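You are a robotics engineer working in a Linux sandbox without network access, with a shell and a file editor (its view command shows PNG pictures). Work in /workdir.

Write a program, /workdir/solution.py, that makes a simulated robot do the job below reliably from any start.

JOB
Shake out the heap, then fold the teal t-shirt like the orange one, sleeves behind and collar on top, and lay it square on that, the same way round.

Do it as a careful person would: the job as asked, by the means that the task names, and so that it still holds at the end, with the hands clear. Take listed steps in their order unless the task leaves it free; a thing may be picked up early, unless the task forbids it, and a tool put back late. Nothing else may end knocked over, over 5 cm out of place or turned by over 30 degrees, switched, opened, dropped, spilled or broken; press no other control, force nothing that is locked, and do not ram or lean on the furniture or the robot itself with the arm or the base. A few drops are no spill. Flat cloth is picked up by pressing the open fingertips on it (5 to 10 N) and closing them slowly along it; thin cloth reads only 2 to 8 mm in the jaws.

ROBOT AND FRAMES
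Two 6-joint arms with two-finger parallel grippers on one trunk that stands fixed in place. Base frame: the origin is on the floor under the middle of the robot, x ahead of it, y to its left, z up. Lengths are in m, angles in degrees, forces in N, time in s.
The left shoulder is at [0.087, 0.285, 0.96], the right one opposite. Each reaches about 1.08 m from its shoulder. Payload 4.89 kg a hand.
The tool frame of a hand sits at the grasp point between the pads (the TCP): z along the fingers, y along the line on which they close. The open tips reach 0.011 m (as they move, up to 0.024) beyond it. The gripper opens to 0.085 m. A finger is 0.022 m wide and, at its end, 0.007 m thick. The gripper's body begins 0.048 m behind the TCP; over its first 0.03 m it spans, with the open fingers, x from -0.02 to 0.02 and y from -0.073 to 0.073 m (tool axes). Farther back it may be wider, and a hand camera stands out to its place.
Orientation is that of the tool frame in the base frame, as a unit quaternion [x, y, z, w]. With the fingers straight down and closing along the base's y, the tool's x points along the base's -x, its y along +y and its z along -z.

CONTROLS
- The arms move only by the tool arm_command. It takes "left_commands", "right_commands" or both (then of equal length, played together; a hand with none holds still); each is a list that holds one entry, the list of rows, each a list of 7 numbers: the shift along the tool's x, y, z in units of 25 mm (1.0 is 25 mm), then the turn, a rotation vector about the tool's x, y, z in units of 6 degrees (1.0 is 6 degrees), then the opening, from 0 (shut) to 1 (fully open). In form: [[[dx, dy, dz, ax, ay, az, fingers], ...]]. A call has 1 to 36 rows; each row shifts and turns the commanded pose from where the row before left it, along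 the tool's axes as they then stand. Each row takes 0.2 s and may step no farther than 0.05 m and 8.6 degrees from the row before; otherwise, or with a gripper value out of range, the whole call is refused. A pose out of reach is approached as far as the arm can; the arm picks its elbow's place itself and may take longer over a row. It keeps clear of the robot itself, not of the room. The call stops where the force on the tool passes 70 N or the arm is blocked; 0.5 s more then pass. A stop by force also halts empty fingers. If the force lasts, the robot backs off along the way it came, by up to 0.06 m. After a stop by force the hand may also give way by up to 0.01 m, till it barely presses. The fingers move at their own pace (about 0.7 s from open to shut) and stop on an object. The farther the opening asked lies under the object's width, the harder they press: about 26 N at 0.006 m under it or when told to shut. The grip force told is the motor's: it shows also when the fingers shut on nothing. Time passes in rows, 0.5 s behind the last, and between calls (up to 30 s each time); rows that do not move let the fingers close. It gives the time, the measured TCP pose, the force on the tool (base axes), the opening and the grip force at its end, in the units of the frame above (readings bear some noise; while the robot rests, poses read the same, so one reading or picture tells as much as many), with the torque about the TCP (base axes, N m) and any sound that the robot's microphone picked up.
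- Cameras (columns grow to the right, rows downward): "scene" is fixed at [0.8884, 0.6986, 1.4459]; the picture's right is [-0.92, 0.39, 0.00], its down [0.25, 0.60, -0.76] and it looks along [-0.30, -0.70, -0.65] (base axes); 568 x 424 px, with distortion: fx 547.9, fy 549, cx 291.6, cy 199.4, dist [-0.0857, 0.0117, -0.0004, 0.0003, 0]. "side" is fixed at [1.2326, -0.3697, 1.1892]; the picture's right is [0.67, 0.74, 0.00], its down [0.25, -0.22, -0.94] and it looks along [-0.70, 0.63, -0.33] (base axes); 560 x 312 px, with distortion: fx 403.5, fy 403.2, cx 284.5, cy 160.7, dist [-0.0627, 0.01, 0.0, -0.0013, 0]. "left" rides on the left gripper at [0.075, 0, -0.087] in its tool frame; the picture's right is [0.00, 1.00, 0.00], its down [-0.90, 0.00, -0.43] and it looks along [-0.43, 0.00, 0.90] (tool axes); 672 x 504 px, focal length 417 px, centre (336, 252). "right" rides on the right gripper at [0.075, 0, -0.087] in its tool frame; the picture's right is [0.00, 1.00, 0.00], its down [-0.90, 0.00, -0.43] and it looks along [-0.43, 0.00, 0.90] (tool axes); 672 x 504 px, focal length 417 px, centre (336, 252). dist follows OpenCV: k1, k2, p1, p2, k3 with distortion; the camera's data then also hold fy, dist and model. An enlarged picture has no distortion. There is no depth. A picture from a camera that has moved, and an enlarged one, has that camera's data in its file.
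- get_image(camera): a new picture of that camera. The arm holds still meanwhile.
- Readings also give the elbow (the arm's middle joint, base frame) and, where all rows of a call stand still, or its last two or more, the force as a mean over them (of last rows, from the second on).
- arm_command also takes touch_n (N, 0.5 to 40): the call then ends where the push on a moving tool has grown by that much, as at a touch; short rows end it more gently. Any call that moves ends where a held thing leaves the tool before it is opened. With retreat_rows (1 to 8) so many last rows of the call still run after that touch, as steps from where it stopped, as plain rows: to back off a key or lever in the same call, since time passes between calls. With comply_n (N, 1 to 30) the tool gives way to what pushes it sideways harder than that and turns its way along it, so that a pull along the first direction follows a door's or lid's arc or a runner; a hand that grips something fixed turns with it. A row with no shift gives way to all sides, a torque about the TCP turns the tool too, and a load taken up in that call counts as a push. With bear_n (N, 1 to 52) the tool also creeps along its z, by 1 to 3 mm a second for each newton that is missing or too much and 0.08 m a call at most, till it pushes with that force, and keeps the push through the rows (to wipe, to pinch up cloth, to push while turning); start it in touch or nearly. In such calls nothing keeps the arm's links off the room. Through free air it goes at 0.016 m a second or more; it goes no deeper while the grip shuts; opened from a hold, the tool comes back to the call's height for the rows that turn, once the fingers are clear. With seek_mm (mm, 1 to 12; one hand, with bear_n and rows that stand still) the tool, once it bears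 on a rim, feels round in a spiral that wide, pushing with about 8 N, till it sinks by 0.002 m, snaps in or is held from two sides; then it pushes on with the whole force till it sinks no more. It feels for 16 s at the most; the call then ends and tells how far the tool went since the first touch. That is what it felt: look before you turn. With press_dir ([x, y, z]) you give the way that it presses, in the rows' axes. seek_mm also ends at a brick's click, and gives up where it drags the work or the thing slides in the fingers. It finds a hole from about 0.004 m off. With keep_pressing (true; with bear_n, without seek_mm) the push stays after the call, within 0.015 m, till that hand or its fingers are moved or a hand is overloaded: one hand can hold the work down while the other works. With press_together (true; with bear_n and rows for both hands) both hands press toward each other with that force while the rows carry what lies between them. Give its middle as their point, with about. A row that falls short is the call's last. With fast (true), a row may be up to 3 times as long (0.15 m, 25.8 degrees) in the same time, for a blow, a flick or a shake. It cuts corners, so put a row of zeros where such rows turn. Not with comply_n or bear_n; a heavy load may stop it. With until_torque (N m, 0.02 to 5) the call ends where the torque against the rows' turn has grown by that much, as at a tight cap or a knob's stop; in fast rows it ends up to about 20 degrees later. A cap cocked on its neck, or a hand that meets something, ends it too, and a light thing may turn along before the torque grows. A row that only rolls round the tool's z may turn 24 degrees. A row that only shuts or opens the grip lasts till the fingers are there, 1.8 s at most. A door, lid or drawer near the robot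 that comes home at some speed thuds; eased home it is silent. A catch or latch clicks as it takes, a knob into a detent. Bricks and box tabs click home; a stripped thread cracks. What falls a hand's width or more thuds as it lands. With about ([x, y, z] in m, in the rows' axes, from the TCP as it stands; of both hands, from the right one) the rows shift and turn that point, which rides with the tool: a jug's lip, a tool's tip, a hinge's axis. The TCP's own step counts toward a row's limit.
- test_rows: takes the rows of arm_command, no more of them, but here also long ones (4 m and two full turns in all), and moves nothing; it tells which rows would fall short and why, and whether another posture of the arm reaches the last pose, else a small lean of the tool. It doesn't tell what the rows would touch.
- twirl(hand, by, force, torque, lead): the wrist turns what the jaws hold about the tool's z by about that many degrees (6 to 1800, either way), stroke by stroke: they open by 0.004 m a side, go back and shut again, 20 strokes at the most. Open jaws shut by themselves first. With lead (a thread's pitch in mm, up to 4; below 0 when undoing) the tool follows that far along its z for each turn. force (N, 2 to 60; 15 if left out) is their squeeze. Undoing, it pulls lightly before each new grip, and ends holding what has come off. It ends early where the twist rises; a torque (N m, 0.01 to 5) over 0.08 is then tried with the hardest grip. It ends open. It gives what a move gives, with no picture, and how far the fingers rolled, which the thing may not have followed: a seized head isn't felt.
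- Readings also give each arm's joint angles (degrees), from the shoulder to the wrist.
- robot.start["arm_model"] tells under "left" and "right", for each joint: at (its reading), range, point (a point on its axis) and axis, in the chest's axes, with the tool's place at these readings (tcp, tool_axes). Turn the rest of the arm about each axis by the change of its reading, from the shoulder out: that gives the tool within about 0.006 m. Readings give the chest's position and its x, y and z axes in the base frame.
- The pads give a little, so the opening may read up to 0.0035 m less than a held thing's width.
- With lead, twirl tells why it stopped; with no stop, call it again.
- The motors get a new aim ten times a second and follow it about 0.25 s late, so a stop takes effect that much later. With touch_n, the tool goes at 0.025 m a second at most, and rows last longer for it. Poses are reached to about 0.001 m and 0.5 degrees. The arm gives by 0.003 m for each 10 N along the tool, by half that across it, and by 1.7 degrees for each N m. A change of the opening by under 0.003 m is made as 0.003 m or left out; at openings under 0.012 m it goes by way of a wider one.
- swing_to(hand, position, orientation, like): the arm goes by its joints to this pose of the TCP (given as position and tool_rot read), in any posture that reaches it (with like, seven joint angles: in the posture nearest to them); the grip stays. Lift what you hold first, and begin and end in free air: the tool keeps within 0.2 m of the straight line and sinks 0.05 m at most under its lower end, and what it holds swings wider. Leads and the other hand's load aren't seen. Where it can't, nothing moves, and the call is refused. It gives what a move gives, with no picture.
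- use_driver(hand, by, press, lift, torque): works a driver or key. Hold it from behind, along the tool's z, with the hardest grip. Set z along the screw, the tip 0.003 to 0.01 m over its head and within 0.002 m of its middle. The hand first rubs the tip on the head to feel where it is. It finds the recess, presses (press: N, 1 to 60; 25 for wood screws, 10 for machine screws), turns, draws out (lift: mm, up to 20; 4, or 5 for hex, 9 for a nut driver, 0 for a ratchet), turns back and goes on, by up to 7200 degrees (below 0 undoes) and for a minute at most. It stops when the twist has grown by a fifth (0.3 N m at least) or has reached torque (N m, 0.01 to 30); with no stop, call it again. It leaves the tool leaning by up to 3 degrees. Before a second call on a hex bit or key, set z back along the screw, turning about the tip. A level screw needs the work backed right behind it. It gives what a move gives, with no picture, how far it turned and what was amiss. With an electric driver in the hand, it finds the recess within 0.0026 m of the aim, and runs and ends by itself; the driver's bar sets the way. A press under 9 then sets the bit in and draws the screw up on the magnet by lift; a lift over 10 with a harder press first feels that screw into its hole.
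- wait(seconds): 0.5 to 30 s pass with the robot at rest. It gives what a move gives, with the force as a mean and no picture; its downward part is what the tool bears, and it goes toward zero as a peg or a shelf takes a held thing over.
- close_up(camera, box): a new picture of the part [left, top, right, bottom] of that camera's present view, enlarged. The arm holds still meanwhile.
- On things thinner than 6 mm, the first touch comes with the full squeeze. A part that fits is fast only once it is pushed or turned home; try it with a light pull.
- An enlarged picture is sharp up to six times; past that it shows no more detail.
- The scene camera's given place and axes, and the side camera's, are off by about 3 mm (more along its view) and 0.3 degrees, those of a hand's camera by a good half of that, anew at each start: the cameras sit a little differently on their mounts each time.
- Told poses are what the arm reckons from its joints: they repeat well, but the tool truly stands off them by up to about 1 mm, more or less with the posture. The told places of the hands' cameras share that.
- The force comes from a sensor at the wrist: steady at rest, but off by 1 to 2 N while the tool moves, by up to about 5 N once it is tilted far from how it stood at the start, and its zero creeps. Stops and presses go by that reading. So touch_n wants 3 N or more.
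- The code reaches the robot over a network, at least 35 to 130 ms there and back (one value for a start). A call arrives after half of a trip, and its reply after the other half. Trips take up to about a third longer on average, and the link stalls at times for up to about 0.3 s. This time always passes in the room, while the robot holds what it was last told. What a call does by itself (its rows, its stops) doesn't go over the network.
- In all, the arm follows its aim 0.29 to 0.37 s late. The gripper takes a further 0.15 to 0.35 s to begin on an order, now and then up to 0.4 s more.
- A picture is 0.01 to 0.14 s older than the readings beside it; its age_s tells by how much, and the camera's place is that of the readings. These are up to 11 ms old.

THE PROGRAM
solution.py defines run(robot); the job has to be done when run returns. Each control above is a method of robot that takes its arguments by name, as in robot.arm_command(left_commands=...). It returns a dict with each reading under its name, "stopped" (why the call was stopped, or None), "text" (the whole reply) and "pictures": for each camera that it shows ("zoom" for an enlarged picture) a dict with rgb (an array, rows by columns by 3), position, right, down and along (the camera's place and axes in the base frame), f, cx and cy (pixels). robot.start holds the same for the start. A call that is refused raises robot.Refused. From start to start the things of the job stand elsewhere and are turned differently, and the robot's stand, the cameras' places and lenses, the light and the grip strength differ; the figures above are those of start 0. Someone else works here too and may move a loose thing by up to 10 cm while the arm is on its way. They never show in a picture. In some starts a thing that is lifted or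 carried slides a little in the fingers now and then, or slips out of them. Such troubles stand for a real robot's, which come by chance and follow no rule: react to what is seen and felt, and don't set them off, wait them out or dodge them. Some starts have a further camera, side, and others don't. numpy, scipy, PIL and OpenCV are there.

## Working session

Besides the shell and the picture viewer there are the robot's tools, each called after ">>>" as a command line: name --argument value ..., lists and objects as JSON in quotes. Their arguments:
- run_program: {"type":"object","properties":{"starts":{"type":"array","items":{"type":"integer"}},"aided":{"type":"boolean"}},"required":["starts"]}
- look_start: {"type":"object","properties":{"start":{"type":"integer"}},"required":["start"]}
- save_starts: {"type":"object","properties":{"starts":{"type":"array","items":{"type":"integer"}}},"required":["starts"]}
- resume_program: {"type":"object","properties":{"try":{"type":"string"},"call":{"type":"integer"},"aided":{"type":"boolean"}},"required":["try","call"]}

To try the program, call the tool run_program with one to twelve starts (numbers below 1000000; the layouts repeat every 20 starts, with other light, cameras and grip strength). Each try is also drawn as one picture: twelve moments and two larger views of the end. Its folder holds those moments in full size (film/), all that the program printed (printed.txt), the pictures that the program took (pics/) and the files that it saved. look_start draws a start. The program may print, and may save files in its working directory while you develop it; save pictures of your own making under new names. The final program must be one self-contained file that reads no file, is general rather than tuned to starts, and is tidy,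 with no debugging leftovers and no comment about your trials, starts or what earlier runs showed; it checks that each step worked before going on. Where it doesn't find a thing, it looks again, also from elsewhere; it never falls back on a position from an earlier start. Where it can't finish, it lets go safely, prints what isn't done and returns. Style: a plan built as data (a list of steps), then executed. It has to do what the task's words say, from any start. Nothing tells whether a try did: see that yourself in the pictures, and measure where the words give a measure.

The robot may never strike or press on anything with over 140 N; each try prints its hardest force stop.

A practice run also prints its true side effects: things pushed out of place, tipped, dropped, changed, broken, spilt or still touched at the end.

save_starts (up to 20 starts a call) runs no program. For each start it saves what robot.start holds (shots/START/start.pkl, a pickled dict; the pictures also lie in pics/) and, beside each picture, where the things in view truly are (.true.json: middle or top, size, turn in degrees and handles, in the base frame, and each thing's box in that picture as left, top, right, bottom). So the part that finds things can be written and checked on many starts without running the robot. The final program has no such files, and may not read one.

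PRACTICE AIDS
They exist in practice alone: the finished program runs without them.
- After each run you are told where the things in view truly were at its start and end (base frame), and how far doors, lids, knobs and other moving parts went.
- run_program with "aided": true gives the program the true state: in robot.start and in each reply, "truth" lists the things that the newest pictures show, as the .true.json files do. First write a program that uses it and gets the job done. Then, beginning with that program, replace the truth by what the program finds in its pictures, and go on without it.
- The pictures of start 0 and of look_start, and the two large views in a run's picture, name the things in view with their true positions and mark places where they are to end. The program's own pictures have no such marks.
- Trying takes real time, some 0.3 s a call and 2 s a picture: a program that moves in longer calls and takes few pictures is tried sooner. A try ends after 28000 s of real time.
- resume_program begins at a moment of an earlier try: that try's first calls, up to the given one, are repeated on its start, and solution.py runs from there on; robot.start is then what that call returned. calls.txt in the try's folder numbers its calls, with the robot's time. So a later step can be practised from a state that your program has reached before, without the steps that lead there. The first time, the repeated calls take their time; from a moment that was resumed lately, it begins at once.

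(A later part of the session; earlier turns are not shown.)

```bash
cd /workdir && sed -n 420,600p dev/job.py; cat dev/hooks.py dev/e12.py; cat dev/mk.sh
```

```text
        spots, ends, yaw = {}, {}, wrap(lie.turn + 90)
        for hand, u in {'left': high - 0.022, 'right': low + 0.022}.items():
            hem = self.view.extent(lie, 1, u)[1]
            spots[hand] = pose(lie.place((u, hem - 0.02)), yaw=yaw, lean={'left': (0, 0), 'right': (35, 0)}[hand], gap=0.034)
            target = lie.place((u + shoulders.mean() - (low + high) / 2, VAR['hem']))
            ends[hand] = resting(pose(target, 0, yaw, {'left': (0, -30), 'right': (35, 0)}[hand], 0.03), TABLE_Z + 0.018)
        self.pinch(spots, TABLE_Z + 0.007)
        self.fold_over(ends, {h: 0.13 for h in HANDS})

    # ---- onto the pile

    def turn_to_edge(self):
        """Presses open fingertips on the folded shirt and turns it till its open end overhangs the table's edge."""
        box = self.see_folded(0.014, 90, FOLDED_SIZE[0])
        goal = np.array([TABLE_EDGE - VAR['overhang'] + box.length / 2, FOLDED_Y])
        holds = []
        for part in np.linspace(0, 1, 11):
            ahead = np.interp(part, (0.05, 0.8), (box.ahead, 180))
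            x = np.interp(part, (0, 0.25, 0.6, 1), (box.middle[0], 0.75, 0.735, goal[0]))
            middle = np.array([x, np.interp(part, (0, 0.8), (box.middle[1], goal[1]))]) - 0.022 * unit(ahead)
            across = ahead - 72
            holds.append({h: pose(middle + SIDE[h] * 0.07 * unit(across), KEEP, across - 180 * (h == 'left'),
                                  {'left': -10, 'right': 30}[h] * unit(across), 0.078) for h in HANDS})
        self.come_down({h: resting(p, TABLE_Z + 0.012) for h, p in holds[0].items()})
        self.arms.move({h: [self.arms.now(h)] * 5 + [p[h] for p in holds[1:]] for h in HANDS}, step=0.018, bear_n=6)
        self.arms.move({h: [pose(z=self.arms.now(h)[2] + 0.003, gap=OPEN), pose(z=TABLE_Z + 0.12)] for h in HANDS})
        turned = self.see_folded(0.012, 180, FOLDED_SIZE[0])
        if not Box(turned.place((box.length - turned.length) / 2), turned.ahead).near(Box(goal, 180), 0.03, 12):
            raise Trouble('the folded shirt did not follow the fingers to the edge')

    def push_tray(self, goal):
        """Pushes the tray by one side with both fingertips, set where it takes just the turn wanted."""
        pile = self.pile
        shift, turn = goal.middle - pile.middle, goal.ahead - pile.ahead
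        quarter = (round((angle_of(shift) - pile.ahead) / 90) + 2) % 4 - 2
        way, half = pile.ahead + 90 * quarter, TRAY_HALF[quarter % 2]
        slant = np.radians(wrap(angle_of(shift) - way - turn / 2))
        lever = (TRAY_GYRATION ** 2 * np.radians(turn) / max(np.linalg.norm(shift), 0.01) + half * np.sin(slant)) / np.cos(slant)

        def behind(part, clear=0.0):
            box = Box(pile.middle + part * shift, way + part * turn)
            at = box.place(-half - 0.011 - clear, -np.clip(lever, -0.08, 0.08))
            return resting(pose(at, 0, box.ahead, (0, 0), OPEN), TABLE_Z + 0.003)
        self.arms.move({'left': [raised(behind(0, 0.03), 0.16)], 'right': [ASIDE['right']]}, step=0.12)
        self.come_down({'left': behind(0, 0.03)})
        path = [behind(0, -0.004), *map(behind, (0.25, 0.5, 0.75, 0.95, 1)), behind(1, 0.02), raised(behind(1, 0.03), 0.14)]
        self.arms.move({'left': path}, step=(0.012, 0.025, 0.025, 0.025, 0.025, 0.008, 0.02, 0.048))
        self.pile = goal

    def check_pile_at(self, goal):
        self.see_pile()
        if not self.pile.near(goal, *TRAY_TOLERANCE):
            raise Trouble('the tray did not go where it was pushed')

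    def fetch_pile(self):
        """The pile stands out of the right hand's reach, so its tray is slid beside the folded shirt."""
        self.see_pile()
        self.home = self.home or self.pile
        goal = Box(MEETING_POINT, np.clip(self.pile.ahead, -6, 0))
        self.push_tray(goal)
        self.check_pile_at(goal)

    def take_overhang(self, bar, grip):
        """Brings a finger of each hand up under the overhang and shuts on all its layers."""
        under = [bar.at((TABLE_EDGE - out, grip[1]), TABLE_Z - down, BAR_PITCH, gap=gap)
                 for out, down, gap in [(VAR['overhang'] + 0.012, VAR['under'], OPEN), (0.025, VAR['under'], OPEN), (0.008, VAR['under'] - 0.022, OPEN), (0.008, -0.012, 0.05)]]
        self.arms.move({h: [raised(p, 0.16), p] for h, p in under[0].items()}, step=(0.1, 0.048))
        self.arms.picture('left'), self.arms.picture('right')  #dev
        self.both(under[1:], 0.016)
        inside, shut = bar.at(grip, TABLE_Z + 0.012, BAR_PITCH, gap=0.05), bar.at(grip, TABLE_Z + 0.034, BAR_PITCH)
        self.arms.move({h: [inside[h], *shutting(advanced(shut[h], -0.004))] for h in HANDS}, 0.012)
        self.arms.picture('left'), self.arms.picture('right')  #dev
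        if min(self.arms.opening(h) for h in HANDS) < THINNEST_PACKET:
            self.both([inside, inside, *under[::-1], {h: raised(p, 0.16) for h, p in under[0].items()}], [0.012] * 6 + [0.048])
            raise Missed('the fingers did not get all layers of the folded shirt')

    def lay_on_pile(self):
        """Lifts the folded shirt by its overhanging end and turns it over onto the pile."""
        self.see_pile()
        pile, box = self.pile, self.see_folded(0.012, 180, FOLDED_SIZE[0])
        low, high = self.view.extent(box.lie(), 0, 0.07)
        bar = Bar((high - low) / 2 - 0.025)
        grip = np.array([TABLE_EDGE + VAR['deep'], box.lie().place(((low + high) / 2, 0.04))[1]])
        hang = box.place(-box.length / 2)[0] - grip[0]
        note('    hang', round(hang, 3), round(bar.half, 3))  #dev
        self.take_overhang(bar, grip)
        bar.half += 0.003
        self.carry([bar.at(grip + (part * hang, 0), TABLE_Z + up * hang, pitch)
                    for part, up, pitch in [(0.03, 0.3, 64), (0.2, 0.68, 44), (0.4, 1.0, 22), (0.4, 1.5, 0)]], 0.035)
        self.arms.picture('scene')  #dev
        ahead = pile.ahead + 2.5 + (box.ahead - 180) / 2
        tips = [(0, hang + 0.035), (0, hang + 0.034), (0, hang + 0.033), (0.01, hang - 0.005), (0.071, hang - 0.045),
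                (0.13, hang - 0.10), (hang - 0.022, 0.042), (hang + VAR['end'], VAR['low'])]
        holds = [bar.at(pile.place(by - 0.11), PILE_TOP + up, 0, ahead, reaching=3 * by / hang) for by, up in tips]
        self.carry(holds[:3], 0.03)
        self.carry(holds[3:], 0.022)
        self.arms.picture('scene')  #dev
        self.let_go(*HANDS, gap=VAR['gap'], brush=VAR['brush'] * unit(pile.ahead))

    def check_result(self):
        view = self.look(PILE_TOP + 0.014)
        flaw = view.flaw_on(self.pile)
        if flaw:
            raise Trouble(flaw)
        top = Box.around(view.points, self.pile.ahead)
        self.cover = top.local(self.pile.middle), self.pile.ahead - top.ahead

    def return_pile(self):
        """Slides the tray back to its place, if it is out; a shirt that is still held rides along on it."""
        self.put_down()
        if self.home and not self.pile.near(self.home, *TRAY_TOLERANCE):
            self.push_tray(self.home)
            if self.cover:
                self.check_pile_at(self.home)

    def clear_hands(self):
        self.arms.move({h: [ASIDE[h]] for h in HANDS}, step=0.12)


# ------------------------------------------------------------------ the plan

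@dataclass
class Step:
    """Each step checks the work so far. Where that fails, the plan goes back, till the step's tries are used up."""
    what: str
    do: Callable
    back_to: str
    tries: int
    even_on_giving_up: bool = False


PLAN = [
    Step('find the pile', Job.find_pile, 'find the pile', 3),
    Step('make room', Job.return_pile, 'make room', 3),
    Step('open the heap', Job.open_heap, 'open the heap', 10),
    Step('shake the shirt out', Job.shake_out, 'open the heap', 16),
    Step('spread it flat', Job.spread, 'open the heap', 10),
    Step('fold one side behind', Job.fold_first_side, 'spread it flat', 8),
    Step('fold the other side behind', Job.fold_second_side, 'open the heap', 6),
    Step('fold the hem up behind', Job.fold_hem_up, 'open the heap', 6),
    Step('turn its open end to the edge', Job.turn_to_edge, 'open the heap', 4),
    Step('slide the pile alongside', Job.fetch_pile, 'slide the pile alongside', 4),
    Step('lay the shirt on the pile', Job.lay_on_pile, 'make room', 9),
    Step('see that it lies neat and square', Job.check_result, 'make room', 3),
    Step('leave the pile in its place', Job.return_pile, 'leave the pile in its place', 4, even_on_giving_up=True),
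    Step('move the hands clear', Job.clear_hands, 'move the hands clear', 2, even_on_giving_up=True),
]
REGRASPS = 2


def run(robot):
    job, names = Job(robot), [step.what for step in PLAN]
    failures, undone = Counter(), []
    index = misses = 0
    while index < len(PLAN):
        step = PLAN[index]
        if failures[step.what] >= step.tries or (undone and not step.even_on_giving_up):
            undone.append(step.what)
            index += 1
            continue
        try:
            step.do(job)
            index, misses = index + 1, 0
        except (Trouble, robot.Refused) as trouble:
            print(f'Could not {step.what}: {trouble}')
            note('TROUBLE', repr(trouble))  #dev
            with suppress(Trouble, robot.Refused):
                job.come_clear()
            failures[step.what] += 1
            if isinstance(trouble, Missed) and misses < REGRASPS:
                misses += 1
            elif failures[step.what] < step.tries:
                index, misses = names.index(step.back_to), 0
    print('Not done: ' + '; '.join(undone) if undone else 'Done: the teal shirt lies folded on the orange one.')


# ---- dev hooks
import time, json, traceback
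_log = open('log.txt', 'w')
def note(*a): print(*a, file=_log, flush=True)
class TimeUp(Exception): pass
class Spy:
    limit = 1e9
    def __init__(s, r): s._r = r; s.start = r.start; s.Refused = r.Refused; s.n = 0; s.t0 = time.time(); s.clock = 0
    def __getattr__(s, name):
        def call(**kw):
            if s.clock > s.limit: raise TimeUp()
            o = getattr(s._r, name)(**kw); s.n += 1
            who = '.'.join([f.name for f in traceback.extract_stack()[:-1] if f.name not in ('move', 'picture', '<module>', 'go')][-2:])
            if 'clock' in o:
                s.clock = o['clock']
                f = lambda h: '%d,%d,%d o%.1f F%d,%d,%d' % (*np.round(np.array(o[h+'_position'])*1000), o[h+'_opening']*1000, *np.round(o[h+'_wrist_force']))
                extra = [l for l in o['text'].split('\n') if not any(l.startswith(k) for k in ('clock', 'left', 'right', 'chest'))]
                note('%d %.1f/%.0f %s | L %s | R %s %s' % (s.n, o['clock'], time.time()-s.t0, who, f('left'), f('right'), (o['stopped'] or ' '.join(extra))[:150]))
            else:
                t = [t for t in o.get('truth') or [] if 'teal' in t['name']]
                note(s.n, who, 'PIC', kw.get('camera'), [t[0].get(k) for k in ('own_corners', 'neck', 'top_z', 'lies_open')] if t else '')
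                for c, p in o.get('pictures', {}).items():
                    n = 'c%03d_%s_%s' % (s.n, who, c)
                    cv2.imwrite(n + '.png', p['rgb'][..., ::-1])
                    json.dump({k: (v.tolist() if hasattr(v, 'tolist') else v) for k, v in p.items() if k != 'rgb'}, open(n + '.json', 'w'))
            return o
        return call
_fs = View.free_sleeve
def _f(self, *a):
    r = _fs(self, *a); note('    fit', r and (r.lie.origin.round(3).tolist(), round(r.lie.turn), r.lie.side), round(r.misfit, 1) if r else 'none', 'area', round(self.area, 3), 'print', len(self.chest_print)); return r
View.free_sleeve = _f
_tip = lowest_tip
def lowest_tip(*a):
    r = _tip(*a); note('    tip', r.round(3)); return r
HOMES = [[0.516, 0.375, 1.05, 0.554, -0.086, 1.052], [0.501, 0.359, 0.99, 0.559, -0.039, 1.053], [0.671, 0.399, 1.031, 0.643, -0.073, 0.99], [0.611, 0.515, 0.998, 0.543, -0.137, 1.063], [0.513, 0.444, 1.059, 0.559, -0.045, 1.068], [0.608, 0.376, 1.036, 0.643, -0.077, 0.998], [0.498, 0.427, 1.048, 0.613, -0.089, 1.031], [0.642, 0.418, 0.998, 0.628, -0.141, 0.989], [0.539, 0.395, 0.978, 0.553, -0.091, 1.005], [0.636, 0.48, 0.974, 0.594, -0.07, 0.999], [0.524, 0.362, 1.063, 0.609, -0.075, 1.006], [0.67, 0.442, 1.047, 0.542, -0.143, 1.023], [0.548, 0.332, 0.986, 0.559, -0.045, 1.012], [0.522, 0.319, 0.975, 0.641, -0.087, 0.979], [0.499, 0.443, 0.989, 0.558, -0.05, 1.036], [0.52, 0.392, 1.046, 0.556, -0.07, 1.053], [0.622, 0.392, 1.016, 0.557, -0.061, 0.998], [0.626, 0.448, 1.057, 0.559, -0.04, 1.075], [0.61, 0.452, 0.995, 0.556, -0.075, 1.048], [0.64, 0.479, 1.042, 0.556, -0.071, 1.013]]
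def layout(robot): return int(np.argmin(np.linalg.norm(np.array(HOMES)-[*robot.start['left_position'], *robot.start['right_position']], axis=1)))

NAMES = 'hem overhang under deep end low gap brush'.split()
VARS = {
 0:  (.056, .060, .052, .010, -.008, .022, .030, .060),
 1:  (.056, .066, .056, .010, -.008, .022, .040, .065),
 3:  (.056, .060, .052, .016, -.002, .022, .030, .065),
 5:  (.060, .066, .056, .010, -.008, .022, .030, .065),
 6:  (.060, .072, .060, .004, -.002, .022, .040, .065),
 12: (.060, .060, .052, .016, -.008, .028, .040, .065),
 13: (.064, .066, .056, .016, -.008, .022, .030, .070),
 16: (.064, .072, .060, .010, -.008, .022, .040, .070),
 10: (.052, .060, .052, .010, -.008, .022, .030, .060),
 8:  (.052, .066, .056, .004, -.002, .022, .030, .060),
 14: (.060, .066, .056, .010, -.002, .016, .040, .065),
 9:  (.056, .066, .056, .010, -.008, .028, .030, .065)}
VAR = {}
_run = run
def run(robot):
    k = layout(robot)
    VAR.update(zip(NAMES, VARS.get(k, VARS[5])))
    note(k, VAR)
    robot = Spy(robot); robot.limit = 345
    PLAN[-3].tries = 1; PLAN[-4].back_to = PLAN[-4].what; PLAN[-4].tries = 3
    try: _run(robot)
    except TimeUp as e: note('TROUBLE', repr(e))
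    except Exception: note(traceback.format_exc())
#!/bin/bash
cd /workdir; cat "$@" > solution.py; python3 -m py_compile solution.py && echo built
```

```bash
cd /workdir && cat mine/o3.py mine/op.py mine/h.py; ls runs | tail -40; cat runs/023_start33/log.txt | head -80
```

```text
"""grid of ortho crops.  usage: RUN pattern cols start[:i,j]..."""
import sys,glob,re; sys.path.insert(0,'dev'); import geo,cv2,numpy as np
run,pat,cols=sys.argv[1],sys.argv[2],int(sys.argv[3]); ims=[]; W=1600//cols; res=.74/W
for s in sys.argv[4:]:
    s,*sel=s.split(':')
    fs=[f for f in sorted(glob.glob(f'runs/{run}_start{s}/c*look_left.png')) if re.search(pat,f)]
    if sel: fs=[fs[int(i)] for i in sel[0].split(',') if -len(fs)<=int(i)<len(fs)]
    for f in fs:
        im=geo.ortho(geo.load(f),.745,.52,1.04,-.22,.52,res)[...,::-1]; im=cv2.resize(im,(W,int(W*.52/.74))).astype('f4')
        im=np.clip(im*150/np.median(im[...,1]),0,255).astype('u1') if 0 else im.astype('u1')
        cv2.putText(im,s+' '+f.split('/')[-1][1:4],(2,12),0,.45,(0,0,255),1); ims.append(im)
while len(ims)%cols: ims.append(ims[0]*0)
cv2.imwrite('mine/m.png',np.vstack([np.hstack(ims[i:i+cols]) for i in range(0,len(ims),cols)]))
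import sys,re,glob
for d in sorted(glob.glob('runs/0[01]*_start*'),key=lambda d:(int(d.split('start')[1]),d)):
    if d[5:8] not in sys.argv[1:]: continue
    out=[]; last=None
    try: lines=open(d+'/log.txt').read().split('\n')
    except: continue
    for l in lines:
        m=re.match(r'(\d+) ([\d.]+)/(\d+) (\S+) \| L (\S+) o([\d.]+) .*\| R (\S+) o([\d.]+)',l)
        if m:
            last=m
            if m[4].endswith('hang_from') or 'hang_from' in m[4]: 
                s='H%s'%min(float(m[6]),float(m[8]))
                if not out or not out[-1].startswith('H'): out.append(s)
        elif l.startswith('    length'): out.append('L%s[%s/%s]'%(l.split()[1],last[6],last[8])); st=1
        elif l.startswith('    fit') and out and out[-1][0]=='L': w=l.split(); out.append('=>%s(a%s)@%.0f |'%(w[-5],w[-3][1:],float(last[2])))
    print(d[5:].replace('_start',' '),' '.join(out))
import sys,glob,cv2,numpy as np
rows=[]
for s in sys.argv[2:]:
    fs=sorted(glob.glob(f'runs/{sys.argv[1]}_start{s}/c*take_lowest*.png'))[::3][:9]; ims=[]
    for f in fs:
        im=cv2.imread(f)[:,186:486]; im=cv2.resize(im,(170,286),interpolation=cv2.INTER_AREA); cv2.putText(im,s+' '+f.split('/')[-1][1:4],(2,12),0,.42,(0,255,255),1); ims.append(im)
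    while len(ims)<9: ims.append(ims[0]*0)
    rows.append(np.hstack(ims))
cv2.imwrite('mine/m.png',np.vstack(rows))
013_start8
014_start11
014_start14
014_start15
014_start17
014_start18
014_start19
014_start2
014_start4
014_start6
014_start7
014_start8
014_start9
015_start9
016_start9
017_start9
018_start10
018_start11
018_start14
018_start15
018_start17
018_start18
018_start19
018_start2
018_start4
018_start7
018_start8
018_start9
023_start20
023_start21
023_start23
023_start25
023_start26
023_start28
023_start29
023_start30
023_start32
023_start33
023_start34
023_start36
8 {'hem': 0.052, 'overhang': 0.066, 'under': 0.056, 'deep': 0.004, 'end': -0.002, 'low': 0.022, 'gap': 0.03, 'brush': 0.06}
1 1.6/2 see_pile.look | L 655,560,1315 o85.3 F-1,0,0 | R 549,-200,1000 o85.3 F-1,0,0 
2 see_pile.look PIC left [[[0.718, 0.245, 0.742], [0.794, 0.263, 0.741], [0.816, 0.142, 0.741], [0.738, 0.313, 0.744]], [0.89, 0.187, 0.741], 0.868, 0.17]
    pile [0.756, 0.589, 6.549, 0.044] 694
3 3.2/5 pick_up.look | L 654,159,1316 o85.3 F0,0,0 | R 551,-200,1001 o85.3 F-1,0,0 
4 pick_up.look PIC left [[[0.718, 0.245, 0.742], [0.794, 0.263, 0.741], [0.816, 0.142, 0.741], [0.738, 0.313, 0.744]], [0.89, 0.187, 0.741], 0.868, 0.17]
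5 5.7/10 open_heap.pick_up | L 603,320,1160 o85.3 F3,0,-4 | R 763,211,963 o85.3 F0,0,1 
6 8.6/64 open_heap.pick_up | L 604,320,1159 o85.3 F2,0,-3 | R 790,234,855 o3.9 F-1,-1,0 
7 11.3/136 open_heap.hang_from | L 604,320,1161 o85.3 F2,0,-4 | R 759,48,1480 o3.6 F-1,-2,-1 
8 open_heap.take_lowest PIC left [[[0.797, 0.021, 1.264], [0.825, 0.052, 1.308], [0.888, 0.104, 1.255], [0.8, 0.015, 1.207]], [0.816, 0.144, 1.269], 1.514, 0.11]
    tip [0.777 0.059 1.214]
9 12.8/170 open_heap.take_lowest | L 605,166,1254 o85.3 F3,1,-3 | R 759,49,1479 o3.6 F-1,-2,-1 
10 open_heap.take_lowest PIC left [[[0.798, 0.036, 1.261], [0.826, 0.064, 1.306], [0.892, 0.118, 1.259], [0.802, 0.036, 1.203]], [0.822, 0.136, 1.269], 1.513, 0.11]
11 14.1/198 open_heap.take_lowest | L 572,98,1255 o85.3 F2,1,-2 | R 759,49,1479 o3.6 F-1,-2,-1 
12 open_heap.take_lowest PIC left [[[0.798, 0.04, 1.261], [0.826, 0.067, 1.307], [0.894, 0.121, 1.261], [0.803, 0.042, 1.202]], [0.824, 0.14, 1.27], 1.513, 0.11]
    tip [0.772 0.063 1.22 ]
13 17.7/269 open_heap.take_lowest | L 777,62,1219 o2.3 F2,1,-2 | R 759,49,1480 o3.6 F0,-2,-1 
    length 0.261
14 20.7/357 open_heap.hand_over | L 750,230,1361 o2.3 F2,1,-3 | R 666,-46,1360 o85.3 F-1,-1,0 
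15 22.6/394 open_heap.hang_from | L 740,200,1479 o2.3 F2,1,-4 | R 659,-103,1161 o85.3 F-1,-2,0 
16 open_heap.take_lowest PIC right [[[0.807, 0.131, 1.124], [0.67, 0.11, 0.979], [0.815, 0.134, 1.088], [0.77, 0.191, 1.461]], [0.788, 0.232, 1.356], 1.506, 0.15]
    tip [0.686 0.215 0.961]
17 24.2/418 open_heap.take_lowest | L 739,201,1479 o2.3 F3,1,-3 | R 623,47,1002 o85.3 F0,-3,0 
18 open_heap.take_lowest PIC right [[[0.806, 0.206, 1.122], [0.68, 0.167, 0.973], [0.781, 0.239, 1.088], [0.77, 0.192, 1.462]], [0.778, 0.256, 1.368], 1.506, 0.12]
19 25.6/438 open_heap.take_lowest | L 739,200,1479 o2.3 F2,1,-4 | R 573,103,1002 o85.3 F0,-2,0 
20 open_heap.take_lowest PIC right [[[0.805, 0.2, 1.122], [0.682, 0.18, 0.973], [0.781, 0.225, 1.087], [0.77, 0.192, 1.462]], [0.774, 0.253, 1.367], 1.506, 0.12]
    tip [0.686 0.171 1.003]
21 29.4/492 open_heap.take_lowest | L 739,200,1479 o2.3 F3,1,-4 | R 690,174,1002 o3.1 F0,-1,0 
    length 0.48
22 34.4/574 carry.both | L 882,372,789 o2.3 F0,0,0 | R 885,-93,789 o2.9 F-1,-1,1 
23 36.6/606 open_heap.let_go | L 864,373,874 o49.9 F1,0,0 | R 885,-93,789 o2.9 F0,-1,0 
24 38.4/630 see_sleeve.look | L 656,161,1315 o85.3 F-1,0,0 | R 885,-93,789 o2.9 F0,0,0 
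25 see_sleeve.look PIC left [[[0.668, 0.079, 0.757], [0.865, -0.093, 0.774], [0.639, 0.059, 0.746], [0.89, 0.397, 0.747]], [0.778, 0.311, 0.742], 0.814, 0.52]
    fit None none area 0.096 print 0
TROUBLE Trouble('no sleeve lies free')
26 40.6/656 pick_up.let_go | L 656,161,1314 o85.3 F0,0,0 | R 869,-98,873 o49.9 F0,-1,0 
27 42.8/672 pick_up.look | L 656,161,1315 o85.3 F0,0,0 | R 551,-199,1000 o85.3 F0,0,0 
28 pick_up.look PIC left [[[0.681, 0.037, 0.757], [0.839, -0.117, 0.742], [0.651, 0.017, 0.745], [0.901, 0.35, 0.748]], [0.791, 0.264, 0.742], 0.793, 0.52]
29 45.0/676 open_heap.pick_up | L 655,161,1315 o85.3 F0,0,-1 | R 660,-102,1161 o85.3 F-1,-2,0 
30 48.6/693 pinch.come_down | L 686,23,768 o42.1 F0,0,0 | R 660,-103,1161 o85.3 F-1,-1,-1 
31 52.7/749 pick_up.pinch | L 689,23,767 o4.7 F-1,-1,8 | R 660,-103,1161 o85.3 F-1,-1,-1 
32 56.7/808 open_heap.hang_from | L 738,202,1476 o4.4 F2,1,-3 | R 659,-102,1161 o85.3 F-1,-2,-1 
33 open_heap.take_lowest PIC right [[[0.76, 0.197, 1.472], [0.694, 0.131, 1.204], [0.752, 0.203, 1.441], [0.78, 0.272, 1.145]], [0.726, 0.244, 1.276], 1.503, 0.1]
    tip [0.78  0.191 1.144]
34 59.0/837 open_heap.take_lowest | L 738,202,1476 o4.4 F2,1,-4 | R 622,49,1184 o85.3 F-1,-2,0 
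35 open_heap.take_lowest PIC right [[[0.76, 0.197, 1.472], [0.691, 0.134, 1.204], [0.752, 0.203, 1.441], [0.795, 0.266, 1.14]], [0.726, 0.244, 1.276], 1.503, 0.1]
36 61.5/866 open_heap.take_lowest | L 738,202,1476 o4.4 F2,1,-3 | R 571,106,1185 o85.3 F0,-1,1 
37 open_heap.take_lowest PIC right [[[0.76, 0.196, 1.472], [0.691, 0.131, 1.204], [0.752, 0.202, 1.441], [0.785, 0.266, 1.141]], [0.724, 0.243, 1.276], 1.503, 0.1]
    tip [0.774 0.205 1.15 ]
38 65.1/916 open_heap.take_lowest | L 738,202,1476 o4.4 F3,1,-4 | R 778,208,1150 o5.2 F-1,-2,0 
    length 0.328
39 69.0/996 open_heap.hand_over | L 655,290,1360 o85.3 F2,1,-2 | R 750,-19,1360 o5.2 F0,-1,-1 
40 70.9/1022 open_heap.hang_from | L 604,321,1161 o85.3 F3,0,-4 | R 760,50,1480 o5.2 F-1,-1,-1 
41 open_heap.take_lowest PIC left [[[0.739, 0.007, 1.148], [0.857, 0.143, 1.006], [0.707, 0.074, 1.135], [0.792, 0.081, 1.457]], [0.721, 0.038, 1.408], 1.501, 0.09]
    tip [0.878 0.117 1.022]
42 73.5/1057 open_heap.take_lowest | L 606,168,1061 o85.3 F3,0,-3 | R 759,50,1480 o5.2 F-1,-1,-1 
43 open_heap.take_lowest PIC left [[[0.735, 0.024, 1.145], [0.858, 0.135, 1.005], [0.704, 0.093, 1.135], [0.791, 0.08, 1.457]], [0.719, 0.04, 1.407], 1.501, 0.09]
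44 75.1/1078 open_heap.take_lowest | L 574,100,1062 o85.3 F2,1,-2 | R 759,50,1480 o5.2 F-2,-1,0 
45 open_heap.take_lowest PIC left [[[0.731, 0.031, 1.144], [0.859, 0.134, 1.005], [0.704, 0.101, 1.136], [0.791, 0.08, 1.457]], [0.718, 0.042, 1.406], 1.501, 0.09]
    tip [0.868 0.122 1.028]
46 79.8/1139 open_heap.take_lowest | L 874,120,1026 o2.3 F2,1,-2 | R 759,50,1480 o5.2 F0,-2,-1 
    length 0.47
47 84.5/1209 carry.both | L 885,367,789 o2.3 F1,0,0 | R 887,-89,790 o5.2 F-1,-1,1 
48 86.6/1238 open_heap.let_go | L 868,368,873 o49.9 F1,0,0 | R 887,-89,791 o5.2 F0,-1,0 
49 88.4/1263 see_sleeve.look | L 657,160,1316 o85.3 F0,0,0 | R 887,-89,791 o5.2 F-1,-1,0 
50 see_sleeve.look PIC left [[[0.67, 0.195, 0.742], [0.874, 0.369, 0.752], [0.624, 0.165, 0.749], [0.891, -0.072, 0.741]], [0.804, -0.057, 0.754], 0.813, 0.51]
    fit None none area 0.094 print 768
TROUBLE Trouble('no sleeve lies free')
51 90.7/1292 pick_up.let_go | L 657,161,1316 o85.3 F0,0,0 | R 871,-95,875 o50.7 F0,-1,0 
52 92.8/1303 pick_up.look | L 655,160,1315 o85.3 F0,0,0 | R 550,-200,1000 o85.3 F-1,-1,0 
53 pick_up.look PIC left [[[0.67, 0.195, 0.742], [0.874, 0.369, 0.752], [0.623, 0.165, 0.749], [0.891, -0.072, 0.741]], [0.794, -0.06, 0.742], 0.799, 0.52]
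54 95.0/1307 open_heap.pick_up | L 654,160,1315 o85.3 F0,0,0 | R 660,-102,1161 o85.3 F-1,-2,-1 
55 97.7/1315 pinch.come_down | L 660,162,767 o42.1 F0,0,0 | R 660,-102,1161 o85.3 F-1,-1,-1 
56 102.0/1367 pick_up.pinch | L 664,162,766 o3.9 F-2,1,7 | R 660,-102,1161 o85.3 F-1,-1,-1 
57 105.3/1410 open_heap.hang_from | L 738,203,1478 o3.9 F2,1,-4 | R 660,-102,1161 o85.3 F-1,-2,-2 
58 open_heap.take_lowest PIC right [[[0.837, 0.264, 0.982], [0.7, 0.157, 1.164], [0.746, 0.198, 1.442], [0.743, 0.127, 1.031]], [0.737, 0.223, 1.271], 1.5, 0.1]
    tip [0.788 0.19  1.032]
59 106.8/1427 open_heap.take_lowest | L 738,203,1477 o3.9 F3,1,-4 | R 620,50,1073 o85.3 F-1,-2,0 
60 open_heap.take_lowest PIC right [[[0.826, 0.28, 0.983], [0.696, 0.174, 1.161], [0.746, 0.198, 1.442], [0.74, 0.135, 1.03]], [0.741, 0.23, 1.271], 1.5, 0.1]
61 108.2/1442 open_heap.take_lowest | L 738,203,1477 o3.9 F2,1,-4 | R 572,106,1071 o85.3 F0,-2,0 
```

```bash
cd /workdir && sed -i "s#runs/0\[01\]\*_start\*#runs/0*_start*#" mine/op.py && python3 mine/op.py 012 013 014 018 023 | cut -c1-420; ls runs | cut -c1-3 | sort | uniq -c
```

```text
012 0 H8.4 L0.202[27.2/8.4] H4.8 L0.416[4.8/6.9] =>none(a.065)@41 | H2.8 L0.432[2.8/14.4] =>none(a.054)@81 | H4.8 L0.404[4.1/4.8] =>none(a.056)@121 | H3.6 L0.441[3.6/3.2] =>10.1(a.084)@155 |
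013 0 H8.0 L0.199[6.9/8.0] H3.6 L0.443[3.6/27.2] H3.6 L0.399[3.6/3.6] =>4.9(a.057)@55 | H4.1 L0.462[4.1/3.2] H3.2 L0.461[4.8/3.2] H4.1 L0.412[4.1/2.4]
012 1 H10.4 L0.208[4.8/10.4] H3.9 L0.408[3.9/45.1] =>5.8(a.067)@41 | H2.8 L0.319[2.8/2.5] H2.5 L0.44[4.8/2.5] =>none(a.071)@95 | H5.6 L0.452[5.6/2.8] =>none(a.069)@130 | H3.9 L0.407[3.9/3.1] =>none(a.071)@164 | H3.6 L0.427[3.6/4.8] =>none(a.06)@204 | H3.6 L0.371[3.6/5.9] H3.6 L0.38[5.6/3.6] H4.5 L0.345[4.5/3.6] =>none(a.057)@264 |
013 1 H10.4 L0.201[3.9/10.4] H3.9 L0.438[3.9/2.8] H2.8 L0.459[5.6/2.8] =>0.8(a.109)@54 |
012 2 H6.4 L0.232[2.3/6.4] H2.3 L0.468[2.3/3.9] =>0.9(a.102)@42 |
014 2 H4.8 L0.242[3.7/4.8] H3.2 L0.463[3.2/5.5] =>1.8(a.107)@41 |
018 2 H4.8 L0.258[2.8/4.8] H2.8 L0.451[2.8/2.3] H2.3 L0.422[2.3/2.3] =>0.5(a.095)@55 | H3.2 L0.31[3.2/2.8] H2.8 L0.448[2.1/2.8] H2.1 L0.466[2.1/2.8] =>7.6(a.11)@143 |
013 3 H10.6 L0.195[4.9/10.6] H4.9 L0.453[4.9/2.3] H2.3 L0.465[2.7/2.3] =>0.8(a.115)@53 |
012 4 H10.0 L0.207[5.2/10.0] H3.7 L0.459[3.7/2.2] =>none(a.099)@43 | H3.7 L0.459[3.7/35.5] =>none(a.082)@94 | H1.9 L0.423[27.4/1.9] =>none(a.096)@132 | H4.8 L0.471[4.8/1.9] =>none(a.074)@164 | H3.0 L0.275[3.0/3.3] H3.0 L0.417[5.9/3.0] =>none(a.057)@219 | H3.7 L0.473[3.7/2.2] =>3.1(a.106)@259 |
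013 4 H4.4 L0.224[8.1/4.4] H7.8 L0.391[7.8/4.1] H4.1 L0.399[23.7/4.1] =>9.8(a.055)@54 | H3.7 L0.478[3.7/4.1] H2.2 L0.473[3.0/2.2] H3.0 L0.412[3.0/2.2]
014 4 H6.7 L0.215[3.7/6.7] H3.7 L0.453[3.7/2.2] =>none(a.092)@44 | H3.7 L0.47[3.7/2.2] =>-0.7(a.104)@78 |
018 4 H4.4 L0.262[2.2/4.4] H2.2 L0.486[2.2/4.1] =>1.3(a.115)@43 |
012 5 H5.6 L0.229[14.4/5.6] H3.7 L0.449[3.7/3.3] =>0.7(a.101)@37 |
012 6 H9.5 L0.212[3.6/9.5] H3.6 L0.459[3.6/2.7] =>11.7(a.098)@43 |
013 6 H4.4 L0.224[7.7/4.4] H7.7 L0.383[7.7/15.1] H4.4 L0.42[3.6/4.4] =>0.1(a.086)@54 |
014 6 H4.4 L0.221[21.6/4.4] H6.0 L0.381[6.0/2.7] H2.7 L0.396[4.1/2.7] =>none(a.059)@55 | H3.2 L0.46[3.2/2.4] =>10.8(a.112)@88 |
012 7 H6.8 L0.231[4.8/6.8] H3.6 L0.442[3.6/2.4] =>6.2(a.087)@40 | H3.2 L0.503[20.0/3.2] =>none(a.083)@104 | H4.0 L0.513[4.0/4.4] =>2.4(a.111)@143 |
013 7 H6.8 L0.229[4.8/6.8] H4.8 L0.465[4.8/5.6] H3.6 L0.455[2.4/3.6] =>0.9(a.101)@53 |
014 7 H4.0 L0.245[4.8/4.0] H4.8 L0.471[4.8/2.4] =>1.2(a.096)@40 |
018 7 H3.6 L0.262[4.8/3.6] H4.8 L0.481[4.8/20.0] =>1.3(a.106)@40 |
013 8 H3.9 L0.262[3.1/3.9] H3.1 L0.481[3.1/2.3] =>1.8(a.111)@42 |
014 8 H4.4 L0.216[28.9/4.4] H6.0 L0.381[6.0/2.3] H2.3 L0.418[6.0/2.3] =>1.9(a.073)@52 | H3.1 L0.465[3.1/3.6] =>3.0(a.104)@89 |
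018 8 H3.6 L0.274[4.4/3.6] H4.4 L0.418[4.4/2.9] H2.9 L0.455[3.1/2.9] =>11.4(a.075)@50 | H3.6 L0.448[3.6/3.6] H3.6 L0.456[4.7/3.6] =>none(a.1)@96 | H3.1 L0.473[3.1/2.9] =>1.8(a.114)@130 |
012 9 H6.5 L0.222[3.2/6.5] H3.2 L0.469[3.2/6.1] =>1.5(a.103)@42 |
014 9 H4.3 L0.234[4.0/4.3] H4.0 L0.463[4.0/29.2] =>0.9(a.107)@39 |
018 9 H4.3 L0.236[3.6/4.3] H3.6 L0.45[3.6/3.2] H3.2 L0.462[2.5/3.2] =>0.5(a.111)@54 |
013 10 H3.5 L0.273[4.9/3.5] H4.9 L0.429[4.9/4.1] H4.1 L0.452[4.1/4.1] =>-0.6(a.097)@51 |
018 10 H3.5 L0.274[2.7/3.5] H2.7 L0.455[2.7/4.9] =>none(a.067)@40 | H1.9 L0.47[1.9/1.9] =>none(a.116)@75 | H3.5 L0.446[3.5/2.4] H2.4 L0.453[14.9/2.4] =>none(a.046)@130 | H6.7 L0.447[6.7/1.6] H1.6 L0.5[2.4/1.6] =>none(a.094)@179 | H4.3 L0.369[4.3/5.1] H5.1 L0.429[2.4/5.1] H2.4 L0.423[2.4/2.4] =>none(a.106)@239 | H3.5 L0.422[3.5/2.7] H2.7 L0.463[2.4/2.7] =>0.8(a.108)@284 |
012 11 H6.4 L0.225[3.2/6.4] H3.2 L0.466[3.2/4.1] =>1.9(a.104)@44 |
013 11 H3.6 L0.268[2.8/3.6] H2.4 L0.466[2.4/15.5] H2.8 L0.439[22.0/2.8] =>0.6(a.107)@54 |
014 11 H4.3 L0.245[3.6/4.3] H3.6 L0.466[3.6/2.0] =>0.9(a.114)@39 |
018 11 H4.8 L0.25[2.8/4.8] H2.8 L0.467[2.8/2.0] =>0.7(a.113)@45 |
013 12 H3.6 L0.268[2.3/3.6] H2.3 L0.475[2.3/4.8] H4.8 L0.438[19.9/4.8] =>none(a.072)@54 | H3.6 L0.47[3.6/14.7] H2.3 L0.47[4.0/2.3] H4.0 L0.435[4.0/2.3] =>3.4(a.104)@112 |
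012 13 H6.8 L0.23[11.2/6.8] H3.6 L0.442[3.6/2.8] =>7.9(a.088)@39 |
012 14 H8.0 L0.234[3.2/8.0] H3.2 L0.466[3.2/6.0] =>2.6(a.099)@44 |
014 14 H4.4 L0.245[24.8/4.4] H3.2 L0.466[3.2/3.7] =>1.9(a.107)@42 |
018 14 H3.9 L0.248[9.2/3.9] H3.2 L0.469[3.2/21.6] =>1.7(a.109)@43 |
014 15 H3.9 L0.241[4.4/3.9] H4.4 L0.465[4.8/2.8] =>0.6(a.101)@45 |
018 15 H3.9 L0.24[4.4/3.9] H3.7 L0.467[3.7/3.7] =>2.2(a.109)@42 | H3.7 L0.457[3.7/28.8] =>none(a.097)@179 | H3.7 L0.476[3.7/2.8] =>1.5(a.114)@213 |
013 16 H4.7 L0.273[4.3/4.7] H4.3 L0.442[4.3/3.6] H3.6 L0.42[6.5/3.6] =>11.0(a.069)@55 | H4.0 L0.468[4.0/2.5] H2.5 L0.465[7.9/2.5] H3.6 L0.459[3.6/3.2]
014 17 H4.8 L0.222[4.8/4.8] H4.8 L0.369[5.3/8.9] H8.9 L0.337[4.8/8.9] =>none(a.041)@54 | H4.0 L0.354[4.0/4.8] H4.3 L0.407[4.3/4.3] H4.3 L0.379[4.3/3.2] =>none(a.062)@113 | H1.9 L0.499[1.9/10.8] =>none(a.083)@147 | H2.9 L0.448[2.9/2.9] H2.9 L0.423[2.4/2.9] H2.4 L0.452[2.4/5.3] =>none(a.067)@209 | H4.0 L0.438[4.0/4.3] H4.3 L0.435[3.6/4.3] H3.6 L0.442[3.6/2.4] =>3.2(a.101)@270 |
018 17 H4.0 L0.263[2.9/4.0] H3.2 L0.476[3.2/4.8] =>-0.5(a.12)@40 |
014 18 H5.5 L0.218[6.0/5.5] H4.5 L0.365[4.5/4.7] H4.7 L0.369[5.3/4.7] =>5.9(a.06)@52 | H3.5 L0.333[3.5/7.5] H5.3 L0.402[3.5/5.3] H2.7 L0.346[2.7/5.3] =>none(a.04)@112 | H3.2 L0.313[3.2/5.5] H5.5 L0.422[10.7/5.5] H3.2 L0.441[3.2/2.5] =>1.2(a.088)@193 |
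018 18 H3.5 L0.269[3.2/3.5] H3.2 L0.488[3.2/3.2] =>0.2(a.117)@45 |
012 19 H7.2 L0.225[4.7/7.2] H4.7 L0.462[5.0/14.0] =>1.3(a.104)@44 |
013 19 H4.0 L0.249[10.1/4.0] H4.0 L0.472[4.0/3.2] H3.2 L0.443[13.0/3.2] =>1.1(a.101)@59 |
014 19 H4.3 L0.239[7.9/4.3] H3.6 L0.442[3.6/2.5] H2.5 L0.455[2.9/2.5] =>1.5(a.101)@59 |
018 19 H3.6 L0.268[3.6/3.6] H3.6 L0.48[3.6/2.2] =>1.2(a.102)@41 |
023 20 H4.4 L0.261[2.4/4.4] H2.4 L0.48[2.4/3.2] =>0.2(a.116)@41 |
023 21 H3.6 L0.274[2.4/3.6] H2.4 L0.477[2.4/7.6] =>0.4(a.119)@42 |
023 23 H5.3 L0.268[2.4/5.3] H2.4 L0.485[2.4/3.1] =>-0.2(a.12)@39 |
023 25 H3.5 L0.266[3.5/3.5] H3.5 L0.436[3.5/3.8] H3.8 L0.307[1.6/3.8] =>2.2(a.084)@62 | H0.0 L0.261[3.8/3.8] H3.5 L0.456[3.5/2.6] =>1.7(a.094)@133 |
023 26 H3.6 L0.264[2.9/3.6] H2.9 L0.483[2.9/3.6] =>0.3(a.12)@41 |
023 28 H4.9 L0.268[2.3/4.9] H2.9 L0.485[2.9/3.6] =>0.2(a.123)@43 | H2.9 L0.354[2.9/4.3] H4.3 L0.419[4.3/4.3] H4.3 L0.49[4.3/3.2] =>0.2(a.112)@237 |
023 29 H3.6 L0.267[3.6/3.6] H3.6 L0.488[3.6/2.5] =>none(a.053)@43 | H3.6 L0.479[3.6/2.5] =>none(a.112)@79 | H4.0 L0.409[4.0/4.7] H4.7 L0.476[2.9/4.7] =>none(a.077)@126 | H3.2 L0.46[3.2/3.2] =>none(a.065)@165 | H3.6 L0.457[3.6/4.0] =>none(a.098)@198 | H3.2 L0.46[3.2/1.4] =>none(a.124)@233 | H3.6 L0.454[3.6/2.5] =>11.1(a.108)@268 | H3.6 L0.316[3.6/2.2] H2.2 L0.506[4.7/2.2] =>none(a.079)@345 |
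023 30 H4.1 L0.264[2.9/4.1] H2.9 L0.471[2.9/5.2] =>-0.5(a.111)@39 | H2.0 L0.372[7.2/2.0] H3.2 L0.459[3.2/3.5] =>none(a.067)@203 | H3.5 L0.473[3.5/2.9] =>8.1(a.107)@236 |
023 32 H4.4 L0.263[4.0/4.4] H4.0 L0.424[4.0/2.3] H2.3 L0.45[4.0/2.3] =>0.8(a.101)@54 |
023 33 H3.6 L0.261[2.3/3.6] H2.3 L0.48[2.3/3.1] =>none(a.096)@38 | H4.4 L0.328[4.4/5.2] H5.2 L0.47[2.3/5.2] =>none(a.094)@88 | H3.9 L0.462[3.9/2.1] =>none(a.053)@122 | H2.3 L0.464[2.3/6.5] =>none(a.084)@155 | H3.6 L0.467[3.6/3.9] =>none(a.073)@189 | H3.6 L0.415[3.6/3.1] H3.1 L0.484[2.1/3.1] =>none(a.097)@234 | H3.6 L0.455[3.6/24.7] =>none(a.069)@275 | H3.9 L0.454[3.9/3.1] =>11.1(a.11)@307 |
023 34 H3.6 L0.267[2.9/3.6] H2.9 L0.473[2.9/3.9] =>4.0(a.105)@41 |
023 36 H4.3 L0.263[2.4/4.3] H2.4 L0.474[2.4/3.2] =>0.7(a.122)@41 |
      1 002
      1 003
      4 004
      1 005
     12 006
     12 007
      1 008
      1 009
     12 010
     12 011
     12 012
     12 013
     12 014
      1 015
      1 016
      1 017
     12 018
     12 023
```

```bash
cd /workdir && cat mine/r.py; sed -n 1,40p dev/geo.py
```

```text
"""rows: start; columns: hem-up packet, at the edge, result on the pile"""
import sys,glob,re; sys.path.insert(0,'dev'); import geo,cv2,numpy as np
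G={'note':lambda *a:None}; exec(open('dev/core.py').read(),G)
run=sys.argv[1]; pats=sys.argv[2].split(','); per=int(sys.argv[3]); cells=[]
res=.00125 if per*len(pats)>5 else .001
for s in sys.argv[4:]:
    fs=sorted(glob.glob(f'runs/{run}_start{s}/c*look_left.png')); row=[]
    for pat in pats:
        name,i=pat.split(':'); sel=[f for f in fs if name in f]; n=int(.32/res)
        try: f=sel[int(i)]
        except IndexError: row.append(np.zeros((n,n,3),'u1')); continue
        p=geo.load(f); z=.797 if 'result' in f or 'pile' in name else .75
        v=G['View'](p,G['teal_pixels'],z); c=np.round((v.points.min(0)+v.points.max(0))/2,3)
        im=geo.ortho(p,z,c[0]-.16,c[0]+.16,c[1]-.16,c[1]+.16,res)[:n,:n,::-1].astype('f4')
        im=np.clip(im*125/np.median(im[n//3:2*n//3,n//3:2*n//3,1]),0,255).astype('u1'); im=cv2.resize(im,(n,n))
        cv2.putText(im,s+' '+f.split('/')[-1][1:4],(2,12),0,.45,(0,0,255),1); row.append(im)
    cells.append(np.hstack(row))
while len(cells)%per: cells.append(cells[0]*0)
cv2.imwrite('mine/m.png',np.vstack([np.hstack(cells[i:i+per]) for i in range(0,len(cells),per)]))
import json, numpy as np, cv2
def load(f):
    p=json.load(open(f.replace('.png','.json'))); p={k:(np.array(v) if isinstance(v,list) else v) for k,v in p.items()}
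    p['rgb']=cv2.imread(f)[...,::-1].copy(); return p
def project(p,X):
    d=np.asarray(X,float)-p['position']; z=d@p['along']; x=d@p['right']/z; y=d@p['down']/z
    if 'dist' in p:
        k1,k2,p1,p2,k3=p['dist']; r=x*x+y*y; s=1+k1*r+k2*r*r+k3*r**3
        x,y=x*s+2*p1*x*y+p2*(r+2*x*x), y*s+p1*(r+2*y*y)+2*p2*x*y
    return np.stack([p['cx']+p['f']*x,p['cy']+p.get('fy',p['f'])*y],-1),z
def ortho(p,z,x0=0.4,x1=1.35,y0=-0.35,y1=0.85,res=0.0015):
    xs=np.arange(x1,x0,-res); ys=np.arange(y1,y0,-res)
    X=np.stack(np.broadcast_arrays(xs[:,None],ys[None],z),-1)
    uv,d=project(p,X); uv[d<0.02]=-1
    return cv2.remap(p['rgb'],uv[...,0].astype('f4'),uv[...,1].astype('f4'),cv2.INTER_LINEAR)
def grid(im,x1=1.35,y1=0.85,res=0.0015,step=0.1):
    im=im.copy()
    for x in np.arange(0,1.5,step):
        r=int(round((x1-x)/res)); cv2.line(im,(0,r),(im.shape[1],r),(255,255,255),1); cv2.putText(im,'%.2f'%x,(0,r-2),0,0.4,(255,0,0),1)
    for y in np.arange(-0.5,1,step):
        c=int(round((y1-y)/res)); cv2.line(im,(c,0),(c,im.shape[0]),(255,255,255),1); cv2.putText(im,'%.2f'%y,(c+2,12),0,0.4,(255,0,0),1)
    return im
```

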